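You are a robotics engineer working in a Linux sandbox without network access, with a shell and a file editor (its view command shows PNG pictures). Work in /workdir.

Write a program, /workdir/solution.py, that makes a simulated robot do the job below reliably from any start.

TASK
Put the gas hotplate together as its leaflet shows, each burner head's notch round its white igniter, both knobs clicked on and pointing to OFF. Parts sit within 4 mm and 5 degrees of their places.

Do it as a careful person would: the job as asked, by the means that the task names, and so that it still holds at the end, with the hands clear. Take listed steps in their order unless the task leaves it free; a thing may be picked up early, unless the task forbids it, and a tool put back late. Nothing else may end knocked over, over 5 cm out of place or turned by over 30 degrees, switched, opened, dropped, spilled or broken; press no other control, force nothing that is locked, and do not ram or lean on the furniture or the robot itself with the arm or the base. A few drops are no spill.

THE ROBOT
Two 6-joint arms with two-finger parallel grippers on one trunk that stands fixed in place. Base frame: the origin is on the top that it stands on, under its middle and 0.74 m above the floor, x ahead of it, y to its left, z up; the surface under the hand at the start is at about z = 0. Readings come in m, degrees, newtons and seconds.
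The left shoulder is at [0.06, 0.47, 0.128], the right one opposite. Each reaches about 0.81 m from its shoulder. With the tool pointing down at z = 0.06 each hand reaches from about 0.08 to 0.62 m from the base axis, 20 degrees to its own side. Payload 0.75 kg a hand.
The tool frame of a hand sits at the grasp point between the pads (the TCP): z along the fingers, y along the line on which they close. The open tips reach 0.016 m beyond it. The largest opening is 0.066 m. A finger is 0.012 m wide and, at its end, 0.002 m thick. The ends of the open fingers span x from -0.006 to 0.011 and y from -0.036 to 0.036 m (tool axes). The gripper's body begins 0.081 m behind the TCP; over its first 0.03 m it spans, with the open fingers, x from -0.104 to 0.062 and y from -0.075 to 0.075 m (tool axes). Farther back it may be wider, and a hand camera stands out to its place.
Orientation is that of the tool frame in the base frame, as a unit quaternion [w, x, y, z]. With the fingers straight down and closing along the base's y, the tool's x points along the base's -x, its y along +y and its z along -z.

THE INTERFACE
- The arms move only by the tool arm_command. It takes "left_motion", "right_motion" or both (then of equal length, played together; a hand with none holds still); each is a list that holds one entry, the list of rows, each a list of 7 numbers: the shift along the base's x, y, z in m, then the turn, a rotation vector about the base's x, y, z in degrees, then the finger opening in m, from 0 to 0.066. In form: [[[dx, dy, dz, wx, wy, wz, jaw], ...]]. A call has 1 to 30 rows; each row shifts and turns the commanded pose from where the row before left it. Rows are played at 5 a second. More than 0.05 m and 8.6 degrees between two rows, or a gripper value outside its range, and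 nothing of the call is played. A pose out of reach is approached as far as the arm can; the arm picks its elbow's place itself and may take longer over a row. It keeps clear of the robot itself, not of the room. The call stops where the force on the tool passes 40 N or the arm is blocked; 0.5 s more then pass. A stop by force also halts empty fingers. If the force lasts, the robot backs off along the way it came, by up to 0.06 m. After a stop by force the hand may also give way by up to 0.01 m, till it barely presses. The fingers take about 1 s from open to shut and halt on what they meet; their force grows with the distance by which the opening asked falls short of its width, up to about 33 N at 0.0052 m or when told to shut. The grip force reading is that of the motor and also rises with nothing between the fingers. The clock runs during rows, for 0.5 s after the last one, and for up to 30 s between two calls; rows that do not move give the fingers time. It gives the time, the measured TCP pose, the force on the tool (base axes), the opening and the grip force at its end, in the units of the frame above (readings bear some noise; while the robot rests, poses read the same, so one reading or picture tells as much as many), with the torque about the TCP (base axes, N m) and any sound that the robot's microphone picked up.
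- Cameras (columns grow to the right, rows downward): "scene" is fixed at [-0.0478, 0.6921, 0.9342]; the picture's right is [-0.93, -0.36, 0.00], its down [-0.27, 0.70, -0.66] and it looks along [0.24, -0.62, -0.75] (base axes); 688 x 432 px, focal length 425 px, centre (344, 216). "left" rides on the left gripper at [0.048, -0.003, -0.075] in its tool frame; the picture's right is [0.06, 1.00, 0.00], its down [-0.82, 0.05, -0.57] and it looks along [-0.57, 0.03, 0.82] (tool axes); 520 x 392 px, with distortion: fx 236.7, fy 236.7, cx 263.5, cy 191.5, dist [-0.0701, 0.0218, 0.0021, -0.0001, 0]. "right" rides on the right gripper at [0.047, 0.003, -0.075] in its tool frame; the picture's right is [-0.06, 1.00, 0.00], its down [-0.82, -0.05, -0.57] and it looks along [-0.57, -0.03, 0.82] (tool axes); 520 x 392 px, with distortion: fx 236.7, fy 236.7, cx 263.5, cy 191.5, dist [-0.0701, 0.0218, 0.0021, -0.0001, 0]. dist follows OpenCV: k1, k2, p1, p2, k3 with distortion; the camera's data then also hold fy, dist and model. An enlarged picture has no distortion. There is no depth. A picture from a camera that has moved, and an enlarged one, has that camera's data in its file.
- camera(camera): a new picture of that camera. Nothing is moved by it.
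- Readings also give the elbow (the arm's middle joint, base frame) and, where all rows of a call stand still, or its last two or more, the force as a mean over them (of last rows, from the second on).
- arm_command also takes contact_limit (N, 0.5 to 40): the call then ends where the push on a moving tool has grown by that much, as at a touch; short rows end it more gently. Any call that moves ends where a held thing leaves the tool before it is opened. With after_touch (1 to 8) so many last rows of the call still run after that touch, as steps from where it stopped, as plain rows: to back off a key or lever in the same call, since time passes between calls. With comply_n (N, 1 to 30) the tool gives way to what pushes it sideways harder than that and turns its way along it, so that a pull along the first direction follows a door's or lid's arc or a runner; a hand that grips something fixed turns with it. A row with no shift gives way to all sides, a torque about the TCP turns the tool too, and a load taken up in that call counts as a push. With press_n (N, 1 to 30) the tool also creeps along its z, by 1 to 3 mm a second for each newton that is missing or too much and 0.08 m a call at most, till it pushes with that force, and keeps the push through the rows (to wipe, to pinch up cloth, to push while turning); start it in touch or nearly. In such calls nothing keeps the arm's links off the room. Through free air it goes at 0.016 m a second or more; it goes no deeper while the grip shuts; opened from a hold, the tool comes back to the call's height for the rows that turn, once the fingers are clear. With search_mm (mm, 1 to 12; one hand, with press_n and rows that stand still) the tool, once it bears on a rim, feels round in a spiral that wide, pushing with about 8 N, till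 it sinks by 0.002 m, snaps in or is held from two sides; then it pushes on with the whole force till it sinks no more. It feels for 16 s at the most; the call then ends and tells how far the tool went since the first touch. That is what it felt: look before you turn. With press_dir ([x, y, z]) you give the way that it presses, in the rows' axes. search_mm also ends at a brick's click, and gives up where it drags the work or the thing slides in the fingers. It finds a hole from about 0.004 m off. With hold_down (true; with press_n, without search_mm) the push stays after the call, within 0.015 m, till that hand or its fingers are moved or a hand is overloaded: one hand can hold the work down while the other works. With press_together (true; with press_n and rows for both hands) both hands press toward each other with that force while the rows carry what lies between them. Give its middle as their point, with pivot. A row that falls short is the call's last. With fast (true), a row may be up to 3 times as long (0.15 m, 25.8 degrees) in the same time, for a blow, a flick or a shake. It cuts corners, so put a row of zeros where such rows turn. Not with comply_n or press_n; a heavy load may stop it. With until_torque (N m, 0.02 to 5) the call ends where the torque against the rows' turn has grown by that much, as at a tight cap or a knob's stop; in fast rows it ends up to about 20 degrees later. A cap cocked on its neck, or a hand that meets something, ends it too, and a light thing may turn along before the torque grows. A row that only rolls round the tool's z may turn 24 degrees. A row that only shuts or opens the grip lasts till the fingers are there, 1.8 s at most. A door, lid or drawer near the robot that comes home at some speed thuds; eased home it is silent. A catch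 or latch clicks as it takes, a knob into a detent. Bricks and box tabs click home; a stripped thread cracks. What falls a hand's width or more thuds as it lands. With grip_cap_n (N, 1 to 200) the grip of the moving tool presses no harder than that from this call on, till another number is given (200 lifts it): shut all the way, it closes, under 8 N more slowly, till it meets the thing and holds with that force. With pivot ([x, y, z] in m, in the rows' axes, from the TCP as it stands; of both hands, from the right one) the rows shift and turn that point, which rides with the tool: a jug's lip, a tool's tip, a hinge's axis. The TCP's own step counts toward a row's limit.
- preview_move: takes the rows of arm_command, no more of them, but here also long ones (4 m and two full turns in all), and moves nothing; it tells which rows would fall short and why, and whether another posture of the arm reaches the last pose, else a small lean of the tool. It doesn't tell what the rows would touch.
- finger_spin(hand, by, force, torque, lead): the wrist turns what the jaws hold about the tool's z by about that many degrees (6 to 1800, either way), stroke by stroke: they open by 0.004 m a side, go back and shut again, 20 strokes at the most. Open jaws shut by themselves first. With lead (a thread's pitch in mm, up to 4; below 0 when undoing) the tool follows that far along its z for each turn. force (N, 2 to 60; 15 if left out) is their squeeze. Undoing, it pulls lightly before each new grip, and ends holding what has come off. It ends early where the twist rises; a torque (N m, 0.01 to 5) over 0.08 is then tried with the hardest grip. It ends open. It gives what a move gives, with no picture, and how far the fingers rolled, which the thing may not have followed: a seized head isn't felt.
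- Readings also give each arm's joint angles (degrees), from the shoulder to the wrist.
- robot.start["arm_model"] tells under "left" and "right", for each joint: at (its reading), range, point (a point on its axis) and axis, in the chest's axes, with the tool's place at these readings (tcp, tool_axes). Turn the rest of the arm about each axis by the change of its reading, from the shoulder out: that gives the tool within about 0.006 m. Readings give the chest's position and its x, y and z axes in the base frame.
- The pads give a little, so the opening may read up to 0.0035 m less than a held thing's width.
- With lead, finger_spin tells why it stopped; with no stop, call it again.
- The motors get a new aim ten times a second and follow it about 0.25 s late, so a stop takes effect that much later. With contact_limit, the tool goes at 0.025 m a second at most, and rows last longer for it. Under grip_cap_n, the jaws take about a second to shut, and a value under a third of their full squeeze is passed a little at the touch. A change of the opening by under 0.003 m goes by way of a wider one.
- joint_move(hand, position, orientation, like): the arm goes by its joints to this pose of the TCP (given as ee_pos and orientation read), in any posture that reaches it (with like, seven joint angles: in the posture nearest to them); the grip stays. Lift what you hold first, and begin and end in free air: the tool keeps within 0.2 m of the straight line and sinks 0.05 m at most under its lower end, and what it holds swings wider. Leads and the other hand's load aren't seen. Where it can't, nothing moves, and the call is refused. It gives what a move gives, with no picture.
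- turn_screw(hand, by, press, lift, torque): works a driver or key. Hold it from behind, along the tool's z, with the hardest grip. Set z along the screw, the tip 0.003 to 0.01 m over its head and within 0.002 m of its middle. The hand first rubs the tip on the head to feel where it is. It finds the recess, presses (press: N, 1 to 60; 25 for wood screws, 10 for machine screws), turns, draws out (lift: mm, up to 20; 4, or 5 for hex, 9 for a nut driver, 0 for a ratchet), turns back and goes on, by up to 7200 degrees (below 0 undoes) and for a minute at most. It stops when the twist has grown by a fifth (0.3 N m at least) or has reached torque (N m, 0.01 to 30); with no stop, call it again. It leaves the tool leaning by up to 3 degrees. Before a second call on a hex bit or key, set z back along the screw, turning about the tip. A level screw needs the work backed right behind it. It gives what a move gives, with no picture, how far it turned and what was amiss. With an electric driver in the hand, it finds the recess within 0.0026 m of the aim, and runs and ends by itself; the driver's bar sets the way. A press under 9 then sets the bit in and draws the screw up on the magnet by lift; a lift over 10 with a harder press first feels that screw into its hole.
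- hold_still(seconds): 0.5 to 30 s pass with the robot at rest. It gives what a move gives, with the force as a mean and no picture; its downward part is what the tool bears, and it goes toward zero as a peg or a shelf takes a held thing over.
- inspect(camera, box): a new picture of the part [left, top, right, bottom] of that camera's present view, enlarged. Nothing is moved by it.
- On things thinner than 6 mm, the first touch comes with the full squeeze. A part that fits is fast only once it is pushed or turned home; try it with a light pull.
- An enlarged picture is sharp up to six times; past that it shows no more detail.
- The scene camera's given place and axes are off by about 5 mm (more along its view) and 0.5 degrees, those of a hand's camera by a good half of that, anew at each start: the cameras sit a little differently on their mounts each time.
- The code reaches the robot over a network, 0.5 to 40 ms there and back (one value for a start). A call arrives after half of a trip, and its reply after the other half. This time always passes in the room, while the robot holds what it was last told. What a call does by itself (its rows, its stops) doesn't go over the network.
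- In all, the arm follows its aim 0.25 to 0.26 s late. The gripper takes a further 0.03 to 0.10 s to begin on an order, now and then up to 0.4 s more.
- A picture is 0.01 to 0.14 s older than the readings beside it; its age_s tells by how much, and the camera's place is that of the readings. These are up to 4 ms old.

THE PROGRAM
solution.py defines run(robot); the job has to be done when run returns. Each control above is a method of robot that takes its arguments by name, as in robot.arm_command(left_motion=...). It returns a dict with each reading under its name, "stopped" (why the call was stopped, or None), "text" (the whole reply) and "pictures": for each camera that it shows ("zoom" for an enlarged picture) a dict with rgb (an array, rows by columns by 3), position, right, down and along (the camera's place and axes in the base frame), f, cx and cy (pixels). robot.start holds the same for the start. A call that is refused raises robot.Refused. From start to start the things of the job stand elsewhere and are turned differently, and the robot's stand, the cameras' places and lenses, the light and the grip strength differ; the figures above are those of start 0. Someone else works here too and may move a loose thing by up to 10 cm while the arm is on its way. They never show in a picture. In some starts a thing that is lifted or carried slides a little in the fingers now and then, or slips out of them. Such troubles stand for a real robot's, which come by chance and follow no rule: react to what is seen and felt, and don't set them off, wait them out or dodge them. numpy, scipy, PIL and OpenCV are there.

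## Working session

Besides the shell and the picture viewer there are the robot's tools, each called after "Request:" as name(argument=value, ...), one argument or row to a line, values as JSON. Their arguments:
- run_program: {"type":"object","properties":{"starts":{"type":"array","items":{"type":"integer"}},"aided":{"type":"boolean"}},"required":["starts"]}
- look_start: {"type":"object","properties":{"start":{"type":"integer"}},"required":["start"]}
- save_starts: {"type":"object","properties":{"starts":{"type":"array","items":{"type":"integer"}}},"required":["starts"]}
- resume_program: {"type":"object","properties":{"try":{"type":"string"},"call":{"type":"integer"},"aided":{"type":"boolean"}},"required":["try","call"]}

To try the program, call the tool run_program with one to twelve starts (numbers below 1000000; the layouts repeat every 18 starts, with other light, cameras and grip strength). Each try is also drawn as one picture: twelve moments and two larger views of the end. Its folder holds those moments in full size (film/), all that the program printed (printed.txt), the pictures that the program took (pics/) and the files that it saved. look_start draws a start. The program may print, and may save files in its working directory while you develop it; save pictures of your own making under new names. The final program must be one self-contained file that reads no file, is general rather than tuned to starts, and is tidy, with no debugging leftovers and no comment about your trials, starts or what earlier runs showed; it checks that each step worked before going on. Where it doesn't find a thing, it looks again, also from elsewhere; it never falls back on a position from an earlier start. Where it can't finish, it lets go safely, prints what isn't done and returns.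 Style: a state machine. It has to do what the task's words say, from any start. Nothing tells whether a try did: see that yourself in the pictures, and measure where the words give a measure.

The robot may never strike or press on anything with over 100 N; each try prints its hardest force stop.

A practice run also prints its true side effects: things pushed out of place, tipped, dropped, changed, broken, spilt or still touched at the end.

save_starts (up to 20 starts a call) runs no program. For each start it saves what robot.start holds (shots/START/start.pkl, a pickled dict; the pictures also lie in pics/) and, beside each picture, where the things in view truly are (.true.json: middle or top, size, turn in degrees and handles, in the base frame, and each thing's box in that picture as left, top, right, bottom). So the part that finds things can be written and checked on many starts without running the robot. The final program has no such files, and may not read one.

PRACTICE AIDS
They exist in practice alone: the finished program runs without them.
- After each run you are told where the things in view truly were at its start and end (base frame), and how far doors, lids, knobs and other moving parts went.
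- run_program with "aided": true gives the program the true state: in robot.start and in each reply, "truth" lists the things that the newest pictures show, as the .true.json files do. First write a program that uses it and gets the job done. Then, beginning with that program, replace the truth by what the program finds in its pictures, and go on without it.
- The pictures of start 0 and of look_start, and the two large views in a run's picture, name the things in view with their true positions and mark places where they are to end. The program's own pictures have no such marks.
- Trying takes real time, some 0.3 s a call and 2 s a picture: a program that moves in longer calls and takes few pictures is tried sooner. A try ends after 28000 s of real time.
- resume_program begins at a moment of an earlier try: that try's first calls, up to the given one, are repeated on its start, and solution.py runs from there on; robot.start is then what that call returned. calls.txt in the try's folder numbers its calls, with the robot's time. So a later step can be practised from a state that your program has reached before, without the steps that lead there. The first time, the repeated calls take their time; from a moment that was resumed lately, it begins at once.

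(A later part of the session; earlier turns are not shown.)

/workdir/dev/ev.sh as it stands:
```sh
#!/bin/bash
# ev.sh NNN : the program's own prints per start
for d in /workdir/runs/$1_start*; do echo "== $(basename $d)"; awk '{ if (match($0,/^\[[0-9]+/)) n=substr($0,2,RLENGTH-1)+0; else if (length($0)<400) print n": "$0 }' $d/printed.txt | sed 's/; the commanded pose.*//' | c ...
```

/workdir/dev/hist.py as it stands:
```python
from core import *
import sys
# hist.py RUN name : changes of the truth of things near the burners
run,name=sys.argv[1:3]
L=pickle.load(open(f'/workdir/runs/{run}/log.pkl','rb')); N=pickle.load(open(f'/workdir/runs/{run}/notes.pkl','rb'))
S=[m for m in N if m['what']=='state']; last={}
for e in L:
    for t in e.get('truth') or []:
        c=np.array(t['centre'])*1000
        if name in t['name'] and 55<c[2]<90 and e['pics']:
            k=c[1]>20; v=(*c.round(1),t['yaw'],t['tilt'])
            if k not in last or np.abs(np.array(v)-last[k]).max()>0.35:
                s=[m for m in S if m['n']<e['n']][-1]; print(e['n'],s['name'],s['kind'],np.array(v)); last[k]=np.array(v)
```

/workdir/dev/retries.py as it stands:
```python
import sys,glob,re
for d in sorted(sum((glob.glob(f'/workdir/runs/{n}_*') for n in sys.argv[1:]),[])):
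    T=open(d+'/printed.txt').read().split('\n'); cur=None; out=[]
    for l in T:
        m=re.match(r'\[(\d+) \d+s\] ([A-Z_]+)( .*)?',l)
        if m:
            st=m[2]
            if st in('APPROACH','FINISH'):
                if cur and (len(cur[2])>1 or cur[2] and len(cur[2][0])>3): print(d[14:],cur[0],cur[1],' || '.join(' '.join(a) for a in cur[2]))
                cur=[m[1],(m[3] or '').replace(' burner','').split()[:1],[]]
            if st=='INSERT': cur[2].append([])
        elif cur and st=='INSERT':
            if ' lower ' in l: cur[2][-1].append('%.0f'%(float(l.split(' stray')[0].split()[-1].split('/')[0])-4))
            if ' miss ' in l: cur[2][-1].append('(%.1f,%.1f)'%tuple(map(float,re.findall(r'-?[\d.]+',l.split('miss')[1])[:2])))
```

Request:
run_program(
  starts=[122,104,146,147,148,149,150,151],
  aided=true,
)

```text
start 122: the program ran to its end; ended at 1660 s after 1279 calls; force stops 0; side effects: none; picture: runs/025_start122/film.png
truly, at the start (base frame, m): drip pan middle [0.401, 0.331, 0.01], turned -84.0 degrees; burner head middle [0.536, 0.392, 0.01], turned -163.0 degrees; burner cap middle [0.061, 0.259, 0.008], turned 165.0 degrees; small grate middle [0.412, -0.277, 0.021], turned -89.0 degrees; drip pan middle [0.251, 0.361, 0.01], turned -104.0 degrees; burner head middle [0.435, 0.464, 0.01], turned 40.0 degrees; burner cap middle [0.541, -0.41, 0.008], turned -39.0 degrees; small grate middle [0.222, -0.303, 0.021], turned -98.0 degrees; red knob middle [0.254, -0.48, 0.014], turned -101.0 degrees; red knob middle [0.435, -0.408, 0.014], turned -46.0 degrees; gas hotplate middle [0.298, 0.035, 0.039], turned -90.0 degrees; hotplate leaflet middle [0.579, 0.022, 0.133], turned -89.0 degrees
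truly, at the end (base frame, m): drip pan middle [0.32, -0.052, 0.063], turned -61.0 degrees; burner head middle [0.321, -0.053, 0.072], turned -90.0 degrees; burner cap middle [0.318, 0.123, 0.084], turned -148.0 degrees; small grate middle [0.32, 0.124, 0.078], turned 0.0 degrees; drip pan middle [0.321, 0.124, 0.063], turned -115.0 degrees; burner head middle [0.319, 0.123, 0.072], turned -86.0 degrees; burner cap middle [0.321, -0.053, 0.084], turned 6.0 degrees; small grate middle [0.32, -0.054, 0.078], turned -90.0 degrees; red knob middle [0.212, -0.053, 0.08], turned -90.0 degrees; red knob middle [0.212, 0.123, 0.08], turned -90.0 degrees; coffee filter ring middle [0.305, -0.795, 0.013], turned -90.0 degrees; coffee basket middle [0.355, -0.915, 0.023], turned -90.0 degrees; linen tray middle [0.325, 0.92, 0.023], turned 0.0 degrees
                                                                                                                                                                                                                                                                                                                                                                                                                                                                                                                                                                                                                                                                                                                                                                                                                                                                                                                                                                                                                                                                                                                                                                                                                                                                                                                                                                                                                                                                                                                                                                                                       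                                                                                                                                                                                                                                                                                                                                                                                                                                                                                                                                                                                                                                                                                                                                                                                                                                                                                                                                                                                           .

start 104: the program ran to its end; ended at 1902 s after 1469 calls; force stops 0; side effects: none; picture: runs/025_start104/film.png
truly, at the start (base frame, m): drip pan middle [0.401, 0.331, 0.01], turned -84.0 degrees; burner head middle [0.536, 0.392, 0.01], turned -163.0 degrees; burner cap middle [0.061, 0.259, 0.008], turned 165.0 degrees; small grate middle [0.412, -0.277, 0.021], turned -89.0 degrees; drip pan middle [0.251, 0.361, 0.01], turned -104.0 degrees; burner head middle [0.435, 0.464, 0.01], turned 40.0 degrees; burner cap middle [0.541, -0.41, 0.008], turned -39.0 degrees; small grate middle [0.222, -0.303, 0.021], turned -98.0 degrees; red knob middle [0.254, -0.48, 0.014], turned -101.0 degrees; red knob middle [0.435, -0.408, 0.014], turned -46.0 degrees; gas hotplate middle [0.298, 0.035,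 0.039], turned -90.0 degrees; hotplate leaflet middle [0.579, 0.022, 0.133], turned -89.0 degrees
truly, at the end (base frame, m): drip pan middle [0.32, -0.053, 0.063], turned -56.0 degrees; burner head middle [0.32, -0.053, 0.072], turned -90.0 degrees; burner cap middle [0.319, 0.123, 0.084], turned -150.0 degrees; small grate middle [0.321, 0.124, 0.078], turned 180.0 degrees; drip pan middle [0.318, 0.124, 0.063], turned -116.0 degrees; burner head middle [0.32, 0.124, 0.072], turned -90.0 degrees; burner cap middle [0.321, -0.053, 0.084], turned 5.0 degrees; small grate middle [0.319, -0.053, 0.078], turned 0.0 degrees; red knob middle [0.212, -0.053, 0.08], turned -90.0 degrees; red knob middle [0.212, 0.123, 0.08], turned -91.0 degrees; coffee filter ring middle [0.305, -0.795, 0.013], turned -90.0 degrees; coffee basket middle [0.355, -0.915, 0.023], turned -90.0 degrees; linen tray middle [0.325, 0.92, 0.023], turned 0.0 degrees; pump stem middle [0.235, -0.985, 0.08], turned -90.0 degrees
                                                                                                                                                                                                                                                                                                                                                                                                                                                                                                                                                                                                                                                                                                                                                                                                                                                                                                                                                                                                                                                                                                                                                                                                                                                                                                                                                                                                                                      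                                                                                                                                                                                                                                                                                                                                                                                                                                                                                                                                                                                                                                                                                                                                                                                                                                                                                                                                                                                                                                                                                                                                                            .

start 146: the program ran to its end; ended at 1815 s after 1396 calls; force stops 0; side effects: none; picture: runs/025_start146/film.png
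truly, at the start (base frame, m): drip pan middle [0.342, 0.437, 0.01], turned -6.0 degrees; burner head middle [0.43, 0.286, 0.01], turned -104.0 degrees; burner cap middle [0.33, 0.242, 0.008], turned 166.0 degrees; small grate middle [0.613, -0.37, 0.021], turned -62.0 degrees; drip pan middle [0.135, 0.175, 0.01], turned -97.0 degrees; burner head middle [0.188, 0.493, 0.01], turned -5.0 degrees; burner cap middle [0.209, -0.383, 0.008], turned 162.0 degrees; small grate middle [0.335, -0.314, 0.021], turned -88.0 degrees; red knob middle [0.429, -0.536, 0.014], turned -87.0 degrees; red knob middle [0.194, -0.24, 0.014], turned 130.0 degrees; gas hotplate middle [0.349, -0.015, 0.039], turned -90.0 degrees; hotplate leaflet middle [0.586, 0.006, 0.133], turned -90.0 degrees
truly, at the end (base frame, m): drip pan middle [0.371, -0.103, 0.063], turned -10.0 degrees; burner head middle [0.37, 0.073, 0.072], turned -90.0 degrees; burner cap middle [0.371, 0.072, 0.084], turned -178.0 degrees; small grate middle [0.369, 0.074, 0.078], turned 0.0 degrees; drip pan middle [0.371, 0.072, 0.063], turned -87.0 degrees; burner head middle [0.37, -0.102, 0.072], turned -90.0 degrees; burner cap middle [0.371, -0.102, 0.084], turned 178.0 degrees; small grate middle [0.369, -0.104, 0.078], turned -90.0 degrees; red knob middle [0.262, -0.103, 0.08], turned -90.0 degrees; red knob middle [0.262, 0.073, 0.08], turned -90.0 degrees; coffee filter ring middle [0.355, -0.845, 0.013], turned -90.0 degrees; linen tray middle [0.375, 0.87, 0.023], turned 0.0 degrees; coffee basket middle [0.405, -0.965, 0.023], turned -90.0 degrees
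                                                                                                                                                                                                                                                                                                                                                                                                                                                                                                                                                                                                                                                                                                                                                                                                                                                                                                                                                                                                                                                                                                                                                                                                                                                                                                                                                                                                                                                                                                                                                                                                                                                                                                                                                                                                                                                                                                                                                                                                                                                                                                                                                                                                                                                                                                                                                                                                                                                                                                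                                                                                                  .

start 147: the program ran to its end; ended at 1594 s after 1211 calls; force stops 0; side effects: none; picture: runs/025_start147/film.png
truly, at the start (base frame, m): drip pan middle [0.388, 0.223, 0.01], turned 125.0 degrees; burner head middle [0.411, 0.388, 0.01], turned -156.0 degrees; burner cap middle [0.309, 0.396, 0.008], turned -76.0 degrees; small grate middle [0.443, -0.369, 0.021], turned -67.0 degrees; drip pan middle [0.113, 0.158, 0.01], turned -72.0 degrees; burner head middle [0.572, 0.253, 0.01], turned 88.0 degrees; burner cap middle [0.611, -0.448, 0.008], turned -171.0 degrees; small grate middle [0.08, -0.31, 0.021], turned -84.0 degrees; red knob middle [0.283, -0.489, 0.014], turned 102.0 degrees; red knob middle [0.437, -0.548, 0.014], turned -55.0 degrees; gas hotplate middle [0.348, -0.065, 0.039], turned -90.0 degrees; hotplate leaflet middle [0.642, -0.032, 0.133], turned -92.0 degrees
truly, at the end (base frame, m): drip pan middle [0.37, 0.021, 0.063], turned 166.0 degrees; burner head middle [0.37, 0.024, 0.072], turned -91.0 degrees; burner cap middle [0.37, 0.024, 0.084], turned 119.0 degrees; small grate middle [0.37, 0.023, 0.078], turned -91.0 degrees; drip pan middle [0.368, -0.151, 0.063], turned -11.0 degrees; burner head middle [0.37, -0.154, 0.072], turned -88.0 degrees; burner cap middle [0.369, -0.154, 0.084], turned -126.0 degrees; small grate middle [0.37, -0.153, 0.078], turned -180.0 degrees; red knob middle [0.262, 0.023, 0.08], turned -90.0 degrees; red knob middle [0.262, -0.153, 0.08], turned -90.0 degrees; linen tray middle [0.375, 0.82, 0.023], turned 0.0 degrees; coffee filter ring middle [0.355, -0.895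, 0.013], turned -90.0 degrees
                                                                                                                                                                                                                                                                                                                                                                                                                                                                                                                                                                                                                                                                                                                                                                                                                                                                                                                                                                                                                                                                                                                                                                                                                                                                                                                                                                                                                                                                                                                                                                                                                                                                                                                                                                                                                                                                                                                                                                                                                                                                                                                                                                                                                                                                                                                                                                                                                                                                 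                                                                                                                                 .

start 148: the program ran to its end; ended at 1498 s after 1159 calls; force stops 0; side effects: none; picture: runs/025_start148/film.png
truly, at the start (base frame, m): drip pan middle [0.585, 0.221, 0.01], turned 54.0 degrees; burner head middle [0.344, 0.178, 0.01], turned -167.0 degrees; burner cap middle [0.517, 0.419, 0.008], turned -2.0 degrees; small grate middle [0.396, -0.341, 0.021], turned -98.0 degrees; drip pan middle [0.103, 0.204, 0.01], turned 44.0 degrees; burner head middle [0.23, 0.384, 0.01], turned 35.0 degrees; burner cap middle [0.265, -0.376, 0.008], turned 82.0 degrees; small grate middle [0.132, -0.287, 0.021], turned 171.0 degrees; red knob middle [0.316, -0.467, 0.014], turned 5.0 degrees; red knob middle [0.215, -0.525, 0.014], turned 70.0 degrees; gas hotplate middle [0.349, -0.065, 0.039], turned -90.0 degrees; hotplate leaflet middle [0.633, -0.149, 0.133], turned -85.0 degrees
truly, at the end (base frame, m): drip pan middle [0.369, -0.153, 0.063], turned 11.0 degrees; burner head middle [0.37, -0.152, 0.072], turned -90.0 degrees; burner cap middle [0.37, 0.025, 0.084], turned -2.0 degrees; small grate middle [0.37, -0.153, 0.078], turned 0.0 degrees; drip pan middle [0.371, 0.024, 0.063], turned 10.0 degrees; burner head middle [0.37, 0.024, 0.072], turned -90.0 degrees; burner cap middle [0.369, -0.152, 0.084], turned 112.0 degrees; small grate middle [0.369, 0.022, 0.078], turned 90.0 degrees; red knob middle [0.262, 0.023, 0.08], turned -90.0 degrees; red knob middle [0.262, -0.153, 0.08], turned -90.0 degrees; linen tray middle [0.375, 0.82, 0.023], turned 0.0 degrees; coffee filter ring middle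 [0.355, -0.895, 0.013], turned -90.0 degrees
                                                                                                                                                                                                                                                                                                                                                                                                                                                                                                                                                                                                                                                                                                                                                                                                                                                                                                                                                                                                                                                                                                                                                                                                                                                                                                                                                                                                                                                                                                                                                                                                                                                                                                                                                                                                                                                                                                                                                                                                                                                                                                                                                                                                                                                                                                                                                                                                                                                  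                                                                                                                                                .

start 149: the program ran to its end; ended at 1636 s after 1244 calls; force stops 0; side effects: none; picture: runs/025_start149/film.png
truly, at the start (base frame, m): drip pan middle [0.521, 0.338, 0.01], turned -58.0 degrees; burner cap middle [0.381, 0.564, 0.008], turned -67.0 degrees; small grate middle [0.468, -0.294, 0.021], turned -112.0 degrees; drip pan middle [0.208, 0.325, 0.01], turned -130.0 degrees; burner head middle [0.216, 0.543, 0.01], turned -144.0 degrees; burner cap middle [0.38, -0.478, 0.008], turned 31.0 degrees; small grate middle [0.183, -0.266, 0.021], turned -71.0 degrees; red knob middle [0.315, -0.345, 0.014], turned 148.0 degrees; red knob middle [0.245, -0.42, 0.014], turned -62.0 degrees; gas hotplate middle [0.348, 0.035, 0.039], turned -90.0 degrees; hotplate leaflet middle [0.639, 0.025, 0.133], turned -91.0 degrees
truly, at the end (base frame, m): drip pan middle [0.37, -0.052, 0.063], turned -10.0 degrees; burner head middle [0.371, 0.123, 0.072], turned -91.0 degrees; burner cap middle [0.372, 0.123, 0.084], turned -126.0 degrees; small grate middle [0.369, 0.124, 0.078], turned 0.0 degrees; drip pan middle [0.37, 0.123, 0.063], turned -146.0 degrees; burner head middle [0.37, -0.053, 0.072], turned -92.0 degrees; burner cap middle [0.371, -0.053, 0.084], turned 77.0 degrees; small grate middle [0.369, -0.054, 0.078], turned -90.0 degrees; red knob middle [0.262, 0.123, 0.08], turned -90.0 degrees; red knob middle [0.262, -0.053, 0.08], turned -90.0 degrees; coffee filter ring middle [0.355, -0.795, 0.013], turned -90.0 degrees; coffee basket middle [0.405, -0.915, 0.023],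 turned -90.0 degrees; linen tray middle [0.375, 0.92, 0.023], turned 0.0 degrees; pump stem middle [0.285, -0.985, 0.08], turned -90.0 degrees
                                                                                                                                                                                                                                                                                                                                                                                                                                                                                                                                                                                                                                                                                                                                                                                                                                                                                                                                                                                                                                                                                                                                                                                                                                                                                                                                                                                                                                                                                                                                                                                                                                                                                                                                                                                                                                                                                                                                                                                                                                                                                                                                                                                                                                                                                                                                                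                                                                                                                                                                                                                                                  .

start 150: the program ran to its end; ended at 1694 s after 1281 calls; force stops 0; side effects: none; picture: runs/025_start150/film.png
truly, at the start (base frame, m): drip pan middle [0.578, 0.313, 0.01], turned 43.0 degrees; burner head middle [0.553, 0.459, 0.01], turned 112.0 degrees; burner cap middle [0.215, 0.478, 0.008], turned 83.0 degrees; small grate middle [0.439, -0.297, 0.021], turned -82.0 degrees; drip pan middle [0.2, 0.315, 0.01], turned -134.0 degrees; burner head middle [0.342, 0.402, 0.01], turned 50.0 degrees; burner cap middle [0.542, -0.5, 0.008], turned 5.0 degrees; small grate middle [0.252, -0.342, 0.021], turned 92.0 degrees; red knob middle [0.59, -0.372, 0.014], turned 19.0 degrees; red knob middle [0.311, -0.525, 0.014], turned 155.0 degrees; gas hotplate middle [0.348, -0.015, 0.039], turned -90.0 degrees; hotplate leaflet middle [0.636, -0.002, 0.133], turned -89.0 degrees
truly, at the end (base frame, m): drip pan middle [0.371, -0.103, 0.063], turned 34.0 degrees; burner head middle [0.371, -0.103, 0.072], turned -91.0 degrees; burner cap middle [0.37, 0.074, 0.084], turned 38.0 degrees; small grate middle [0.369, 0.073, 0.078], turned 0.0 degrees; drip pan middle [0.37, 0.073, 0.063], turned -131.0 degrees; burner head middle [0.37, 0.074, 0.072], turned -88.0 degrees; burner cap middle [0.372, -0.103, 0.084], turned 51.0 degrees; small grate middle [0.369, -0.104, 0.078], turned 180.0 degrees; red knob middle [0.262, 0.073, 0.08], turned -90.0 degrees; red knob middle [0.262, -0.103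, 0.08], turned -90.0 degrees; coffee filter ring middle [0.355, -0.845, 0.013], turned -90.0 degrees; linen tray middle [0.375, 0.87, 0.023], turned 0.0 degrees; coffee basket middle [0.405, -0.965, 0.023], turned -90.0 degrees
                                                                                                                                                                                                                                                                                                                                                                                                                                                                                                                                                                                                                                                                                                                                                                                                                                                                                                                                                                                                                                                                                                                                                                                                                                                                                                                                                                                                                                                                                                                                                                                                                                                                                                                                                                                                                                                                                                                                                                                                                                                                                                                                                                                                                                                           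                                                                                                                                                                                                                                                                                                                                       .

start 151: the program ran to its end; ended at 1578 s after 1238 calls; force stops 0; side effects: none; picture: runs/025_start151/film.png
truly, at the start (base frame, m): drip pan middle [0.47, 0.383, 0.01], turned -87.0 degrees; burner head middle [0.462, 0.544, 0.01], turned -65.0 degrees; burner cap middle [0.226, 0.468, 0.008], turned -105.0 degrees; small grate middle [0.364, -0.237, 0.021], turned 85.0 degrees; drip pan middle [0.069, 0.188, 0.01], turned -1.0 degrees; burner head middle [0.186, 0.563, 0.01], turned -24.0 degrees; burner cap middle [0.225, -0.468, 0.008], turned 140.0 degrees; small grate middle [0.187, -0.261, 0.021], turned 170.0 degrees; red knob middle [0.408, -0.393, 0.014], turned 128.0 degrees; red knob middle [0.477, -0.389, 0.014], turned -47.0 degrees; gas hotplate middle [0.298, 0.035, 0.039], turned -90.0 degrees; hotplate leaflet middle [0.559, -0.034, 0.133], turned -89.0 degrees
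truly, at the end (base frame, m): drip pan middle [0.32, -0.052, 0.063], turned 136.0 degrees; burner head middle [0.319, 0.123, 0.072], turned -90.0 degrees; burner cap middle [0.319, 0.124, 0.084], turned -164.0 degrees; small grate middle [0.32, 0.124, 0.078], turned 1.0 degrees; drip pan middle [0.32, 0.122, 0.063], turned 41.0 degrees; burner head middle [0.321, -0.053, 0.072], turned -90.0 degrees; burner cap middle [0.322, -0.053, 0.084], turned -160.0 degrees; small grate middle [0.319, -0.054, 0.078], turned -180.0 degrees; red knob middle [0.212, -0.053, 0.08], turned -90.0 degrees; red knob middle [0.212, 0.123, 0.08], turned -90.0 degrees; coffee filter ring middle [0.305, -0.795, 0.013], turned -90.0 degrees; coffee basket middle [0.355, -0.915, 0.023], turned -90.0 degrees; linen tray middle [0.325, 0.92, 0.023], turned 0.0 degrees
                                                                                                                                                                                                                                                                                                                                                                                                                                                                                                                                                                                                                                                                                                                                                                                                                                                                                                                                                                                                                                                                                                                                                                                                                                                                                                                                                                                                                                                                                                                                                                                                     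                                                                                                                                                                                                                                                                                                                                                                                                                                                                                                                                                                                                                                                                                                                                                                                                                                                                                                                                                                                             .
```

```bash
cd /workdir; ls; wc -l src/*.py
```

```text
dev
pics
runs
shots
solution.py
src
start0
   83 src/a_geom.py
   89 src/b_shape.py
  277 src/c_things.py
  195 src/d_view.py
   46 src/e_chain.py
  285 src/f_arm.py
  162 src/g_find.py
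  432 src/h_bench.py
  177 src/i_plan.py
  367 src/j_states.py
 2113 total
```

```bash
cd /workdir; dev/ev.sh 025; python3 dev/retries.py 025; python3 dev/margins.py 025
```

```text
== 025_start104
629: CARRY: stopped in row 6 (right hand): the held thing left the tool
782: GRASP: stopped in row 1 (right hand): the held thing left the tool
828: CARRY: stopped in row 19 (right hand): the held thing left the tool
1024: APPROACH: the grate is not where it was
1467: real 1311 s, cpu 135 s, pictures 415
== 025_start122
869: CARRY: stopped in row 29 (left hand): the held thing left the tool
1277: real 1191 s, cpu 122 s, pictures 338
== 025_start146
262: CARRY: stopped in row 5 (right hand): the held thing left the tool
725: CARRY: stopped in row 11 (left hand): the held thing left the tool
1395: real 1246 s, cpu 105 s, pictures 356
== 025_start147
430: APPROACH: the burner head is not where it was
1210: real 1156 s, cpu 106 s, pictures 338
== 025_start148
1158: real 1079 s, cpu 86 s, pictures 331
== 025_start149
1242: real 1102 s, cpu 83 s, pictures 335
== 025_start150
1280: real 1159 s, cpu 80 s, pictures 335
== 025_start151
1236: real 1081 s, cpu 76 s, pictures 335
025_start122 burner head 1.0 [1. 4. 0.]
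drip pan 16 xy [1.  2.1 2.8] yaw [16] tilt 0.0
burner head 16 xy [1. 1. 1.] yaw [9 3 3 0 1] tilt 0.0
burner cap 16 xy [1.4 2.  2. ] yaw [16] tilt 0.0
small grate 16 xy [1.2 1.4 1.4] yaw [14  2] tilt 0.0
red knob 16 xy [0. 0. 0.] yaw [15  1] tilt 0.0
head twist err 0.01 0.65 1.2 measured mean 0.13 0.73
[[11, 16], [11, 16], [12, 15], [13, 14], [13, 18], [13, 15], [11, 13], [12, 17]]
```

```bash
cd /workdir; python3 dev/hist.py 025_start122 head; cat src/j_states.py
```

```text
338 verify burner head [320. 124.  72. -88.   0.]
473 verify burner head [320. -53.  72. -90.   0.]
651 verify burner cap [321. -53.  72. -90.   0.]
963 verify grate [319. 123.  72. -86.   0.]
# --------------------------------------------------------------------------
# The state machine
# --------------------------------------------------------------------------

# Where a hand looks for parts from: angle and radius round its shoulder, height and pitch.
STATIONS = [(0, 170, 240, 5), (0, 310, 240, 5), (8, 420, 240, 12), (35, 300, 240, 5),
            (60, 180, 240, 8), (85, 230, 240, 12)]
MORE_STATIONS = [(-25, 220, 240, 5), (30, 430, 240, 5), (-10, 480, 220, 10), (75, 380, 240, 5),
                 (50, 440, 240, 5), (15, 520, 200, 10), (0, 170, 240, -20), (60, 170, 240, -20)]
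BURNERS = {1: "left", -1: "right"}
MOST_ERRANDS = 60
MOST_SETBACKS = 25


class State(Enum):
    LOCATE = auto()
    CALIBRATE = auto()
    SURVEY = auto()
    CHOOSE = auto()
    APPROACH = auto()
    GRASP = auto()
    CARRY = auto()
    PUT_DOWN = auto()
    ALIGN = auto()
    INSERT = auto()
    CLICK = auto()
    WITHDRAW = auto()
    RELEASE = auto()
    VERIFY = auto()
    CHECK = auto()
    RECOVER = auto()
    SET_ASIDE = auto()
    FINISH = auto()
    DONE = auto()


class Assembly:
    """Each state is the method of its name, which returns the next state or raises Trouble."""

    def __init__(self, robot):
        self.bench = Bench(robot)
        self.errand = None
        self.calibrated = False
        self.checked = PAN        # the step before which all that is seated was last looked over
        self.shaken = False       # whether something may have shifted its parts since
        self.astray = False       # whether a hand has not found the hotplate in its place
        self.errands = self.setbacks = self.vain_surveys = 0

    def run(self):
        state = State.LOCATE
        while state is not State.DONE:
            try:
                state = getattr(self, state.name.lower())()
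            except Exception as trouble:    # whatever it is, the hands have to end safe
                print(f"{state.name}: {trouble}")
                self.setbacks += 1
                state = State.RECOVER if self.setbacks < MOST_SETBACKS + 4 else State.FINISH

    def locate(self):
        """Finds the hotplate and the leaflet's board."""
        bench = self.bench
        self.calibrated = self.astray = False
        for arm in bench.arms:
            bench.park(arm)
        if not any(map(bench.find_plate, bench.lookouts())):
            self.vain_surveys += 1
            return State.LOCATE if self.vain_surveys < 2 else State.FINISH
        if not any(map(bench.find_leaflet, bench.lookouts())):
            print("No leaflet's board is to be seen behind the hotplate.")
        return State.CALIBRATE

    def calibrate(self):
        """Learns the errors of the arms and cameras from views of the hotplate."""
        bench = self.bench
        sightings = [bench.sight_plate(arm) for arm in bench.arms]
        if min(map(len, sightings)) < 3 or bench.calibrate(sum(sightings, [])) > 3:
            raise Trouble("the hands' cameras do not agree on the hotplate")
        bench.scene_agrees = any(bench.correct_scene_camera() for _ in bench.lookouts())
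        any(map(bench.find_leaflet, bench.lookouts(scene=bench.scene_agrees)))
        self.calibrated = True
        return State.SURVEY

    def survey(self):
        """Looks for the lacking parts: where they are likely, all round, and on the hotplate."""
        bench = self.bench
        bench.follow_hints()
        for stations in (STATIONS, MORE_STATIONS):
            for arm in bench.arms:
                bench.sweep(arm, stations)
            bench.follow_hints()
        bench.hints = [(kind, apply(bench.plate, (x, burner * 110, 0)))
                       for kind in bench.lacking()[:1] for burner in BURNERS for x in (10, -110)]
        bench.follow_hints()
        self.vain_surveys += bool(bench.lacking())
        return State.CHOOSE

    def choose(self):
        """Picks the next errand for the leaflet's first unfinished step."""
        bench = self.bench
        self.errand = None
        if self.errands >= MOST_ERRANDS or self.setbacks >= MOST_SETBACKS:
            return State.FINISH
        if self.astray or bench.plate_has_moved():
            return State.LOCATE
        kind = self.step()
        tidy = all(part.burner or part.lies_flat for part in bench.parts)
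        if kind is not self.checked or (self.shaken and tidy):
            return State.CHECK
        if not kind:
            return State.FINISH
        burners = [burner for other, burner in self.undone() if other is kind]
        self.errand = first_roomy(options(bench, kind, burners))
        if not self.errand:
            return State.SURVEY if bench.lacking() and self.vain_surveys < 3 else State.FINISH
        self.errands += 1
        self.errand.arm.sounds = ""
        return State.APPROACH

    def approach(self):
        """Comes down over the part, measuring it anew at each height."""
        bench, errand = self.bench, self.errand
        arm, part, kind = errand.arm, errand.part, errand.part.kind
        flat, part.burner = part.lies_flat, 0
        fingers = apply(part.frame @ errand.tool, hand_points(errand.hold.width))
        top = apply(part.frame, np.vstack(kind.shape.hulls))[:, 2].max() - fingers[:, 2].min()
        top = min(top, 25)
        bench.call_on(arm)
        if foot_clearance(part.frame @ errand.tool, arm.OPEN) < 25:
            arm.jaw = errand.hold.opening
        bench.travel(arm, raised(part.frame @ errand.tool, 70))
        for height, reach in ((70, 20), (top + 22, 5), (top + 5, 3)):
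            if height < top + 10:
                arm.set_jaw(errand.hold.opening)
            arm.approach(raised(part.frame @ errand.tool, height), within=height / 15)
            view = arm.look(around(kind, part.frame, reach + 5))
            fit = measure(view, kind, part.frame, reach, LYING if flat else LOOSE, reach > 10)
            if fit.support < (0.55 if flat else 0.45):
                raise Trouble(f"the {kind.name} is not where it was")
            flat = flat and tilt_of(fit.frame) < 5
            part.frame = levelled(fit.frame) if flat else fit.frame
            if reach > 10 and errand.has_worsened(bench):
                return State.CHOOSE
        return State.GRASP

    def grasp(self):
        """Lowers the fingers round the part, shuts them and lifts it a little."""
        errand = self.errand
        arm, part = errand.arm, errand.part
        goal = part.frame @ errand.tool
        arm.settle(goal, 0.6)
        arm.lower(goal, push=4, steer_to=0)
        if -arm.miss(goal)[2] > (3 if part.lies_flat else 6):
            raise Trouble(f"the fingers do not get round the {part.kind.name}")
        arm.set_jaw(errand.hold.width + 4)
        arm.set_jaw(0)
        if not errand.gap_fits():
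            raise Trouble(f"the fingers have missed the {part.kind.name}")
        arm.grip = inv(arm.tool) @ part.frame
        if errand.clicked():
            return State.CLICK
        self.bench.draw_out(arm, part)
        arm.rise(25)
        self.look_at_load(most_askew=10 if errand.burner or part.lies_flat else 30)
        return State.CARRY

    def carry(self):
        errand = self.errand
        self.bench.travel(errand.arm, errand.goal(), errand.part)
        if not errand.gap_fits():
            raise Trouble(f"the {errand.part.kind.name} has left the fingers")
        return State.ALIGN if errand.burner else State.PUT_DOWN

    def put_down(self):
        """Lowers the part till the worktop bears it."""
        errand = self.errand
        arm, kind = errand.arm, errand.part.kind
        seen = measure_load(arm, kind)
        goal = errand.goal()
        hanging = -apply(goal @ arm.grip, np.vstack(kind.shape.hulls))[:, 2].min()
        arm.approach(raised(goal, max(hanging, 0) + 10 if seen else 2 * kind.radius), within=1.5)
        arm.lower(raised(goal, -10), push=4, steer_to=15)
        return State.RELEASE

    def align(self):
        """Lines the part up just over its place, by views that show both."""
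        errand = self.errand
        arm, kind = errand.arm, errand.part.kind
        depth = kind.entry - kind.seat[1]
        for height in (None, depth + 14, depth + 4):
            if height:
                arm.approach(raised(errand.goal(), height), within=1)
            views = [arm.look(), self.look_at_load(most_askew=12)]
            for view in views:
                view.hide(kind.shape.hulls, arm.tool @ arm.grip, margin=1)
            self.astray = not self.bench.take_bearings(arm, views)
            if self.astray:
                raise Trouble("the hotplate is not where it was")
        return State.INSERT

    def insert(self):
        """Lowers the part into its place. If it keeps catching, the aim is varied a little."""
        errand = self.errand
        arm, kind = errand.arm, errand.part.kind
        shift = turn(z=135 * errand.misses) @ (0.25 * errand.misses, 0, 0)
        goal = pose(shift) @ errand.goal()
        for nudges, push in ((8, 5), (2, 9)):
            arm.settle(goal, kind.play / 2, nudges)
            arm.lower(raised(goal, -4), push, steer_to=kind.guided - kind.seat[1] + 4)
            miss = arm.miss(goal)
            slant = 0.7 * kind.radius * np.radians(norm(miss[3:5]))
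            if -miss[2] - slant < (7 if kind is KNOB else 2):
                errand.misses = 0
                return State.CLICK if kind is KNOB else State.RELEASE
        return State.WITHDRAW

    def click(self):
        """Pushes the knob home and sets it to OFF. If no click is heard, a light pull tells."""
        errand = self.errand
        arm = errand.arm
        for push in (8, 18):
            if push < 10 or not errand.clicked():
                arm.lower(raised(errand.goal(), -6), push)
        if not errand.clicked():
            try:
                arm.rise(5, pull=8)
                return State.WITHDRAW
            except Stuck:
                errand.fast = True
        for _ in range(5):
            twist = arm.miss(errand.goal())[5]
            if abs(twist) > 1:
                arm.move(moved(arm.tool, np.array([0, 0, 0, 0, 0, twist])))
        return State.RELEASE

    def withdraw(self):
        """Lifts a part that has not gone in, to line it up anew."""
        errand = self.errand
        errand.arm.rise(20)
        errand.misses += 1
        if errand.misses > 5:
            raise Trouble(f"the {errand.part.kind.name} does not go in")
        return State.ALIGN

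    def release(self):
        """Opens the fingers, no further than they have room to, and lifts them off."""
        errand = self.errand
        arm, part, hold = errand.arm, errand.part, errand.hold
        if arm.grip is not None:
            if hold.cant and errand.burner:    # the inner finger is to stay off the cap
                arm.nudge(arm.tool @ pose(2 * unit(arm.grip[:3, 3] * (0, -1, 0))))
            part.frame, arm.grip = levelled(arm.tool @ arm.grip), None
            arm.set_jaw(max(hold.width, arm.gap) + 3.5)
        if self.bench.clearance(apply(arm.tool, hand_points(hold.opening)), part) < 1:
            arm.rise(7)
        arm.set_jaw(hold.opening)
        arm.rise(30)
        return State.VERIFY

    def verify(self):
        """Looks whether the part has stayed where it was put."""
        bench, errand = self.bench, self.errand
        arm, part, kind = errand.arm, errand.part, errand.part.kind
        arm.jaw = arm.OPEN
        arm.move(arm.drawn_in(raised(arm.tool, 25), np.inf))
        if errand.burner:
            view = arm.look(box=AHEAD)
            view.hide(kind.shape.hulls, errand.target, margin=4)
            bench.take_bearings(arm, [view])
        view = arm.look(around(kind, errand.target, 12))
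        fit = measure_tipped(view, kind, errand.target, 10, errand.target)
        if fit.support < 0.6:
            errand.fast, arm.sounds = False, ""
            raise Trouble(f"the {kind.name} has not stayed where it was put")
        part.frame = fit.frame
        if errand.burner and in_place(kind, part.frame, errand.target, most_twist=3):
            part.burner = errand.burner
        elif errand.clicked() and errand.misses < 3:
            errand.misses += 1
            return State.APPROACH
        elif errand.clicked():
            part.burner = errand.burner
        return State.CHOOSE

    def check(self):
        """Looks over all that is seated; what is out of place is done again."""
        bench = self.bench
        for burner, side in BURNERS.items():
            for part in bench.misplaced(burner):
                print(f"The {side} {part.kind.name} does not sit right.")
                if part.kind is not KNOB:    # a knob is fast, and is not forced off
                    part.burner = 0
        self.checked, self.shaken = self.step(), False
        return State.CHOOSE

    def recover(self):
        """After a setback: sets down what is held, or clears the hand and looks for the part."""
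        bench, errand = self.bench, self.errand
        if not self.calibrated:
            return State.LOCATE if self.setbacks < MOST_SETBACKS else State.FINISH
        if not errand:
            return State.CHOOSE
        arm, part = errand.arm, errand.part
        errand.setbacks += 1
        if errand.clicked() and errand.setbacks < 3:
            return State.RELEASE
        if arm.grip is not None:
            arm.set_jaw(0)
        held = arm.grip is not None and errand.gap_fits()
        bench.mishaps.append((errand.target if held else part.frame) @ errand.tool)
        place = (part.frame if arm.grip is None else arm.tool @ arm.grip)[:3, 3]
        self.shaken |= PLATE.solid(*apply(inv(bench.plate), np.r_[place[:2], 0])) < part.kind.radius
        if held and errand.setbacks == 1:
            return State.SET_ASIDE
        if held and errand.setbacks == 2:
            arm.let_down()
        arm.grip, self.errand = None, None
        bench.forget(part, place)
        arm.set_jaw(max(arm.jaw, errand.hold.opening))
        arm.rise(25)
        return State.SURVEY

    def set_aside(self):
        """Gives up the errand, to put the part on the worktop and take it anew."""
        bench, errand = self.bench, self.errand
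        arm, part = errand.arm, errand.part
        spots = [spot @ pose(rot=turn(z=yaw))
                 for spot in free_spots(bench, part, [arm]) for yaw in range(0, 360, 45)]
        if part.lies_flat and (norm(arm.miss(part.frame @ errand.tool)[:2]) < 30 or not spots):
            spots = [levelled(part.frame)]
        errand.target = min(spots, key=lambda spot: awkwardness(
            bench, arm, part, spot @ errand.tool, errand.hold.opening))
        errand.burner = 0
        arm.rise(12)
        return State.CARRY

    def finish(self):
        """Lets go of anything still held, takes the hands aside and tells what is not done."""
        for arm in self.bench.arms:
            for step in (arm.let_down, arm.let_go, lambda: self.bench.park(arm)):
                try:
                    step()
                except Exception as trouble:    # the remaining steps are still worth taking
                    print(f"FINISH, {arm.side} hand: {trouble}")
        for kind, burner in self.undone():
            print(f"Not done: the {BURNERS[burner]} {kind.name}.")
        return State.DONE

    def undone(self):
        """The (kind, burner) still to be seated, in the leaflet's order."""
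        return [(kind, burner) for kind in LEAFLET_ORDER for burner in BURNERS
                if not self.bench.seated(kind, burner)]

    def step(self):
        """The kind of part whose turn it is; None once all are seated."""
        return next((kind for kind, _ in self.undone()), None)

    def look_at_load(self, most_askew):
        """Measures how the part sits in the hand, and gives the view of it."""
        errand, kind = self.errand, self.errand.part.kind
        view = measure_load(errand.arm, kind)
        if not view or errand.askew() > most_askew:
            raise Trouble(f"the {kind.name} does not sit right in the hand")
        return view


def run(robot):
    Assembly(robot).run()
```

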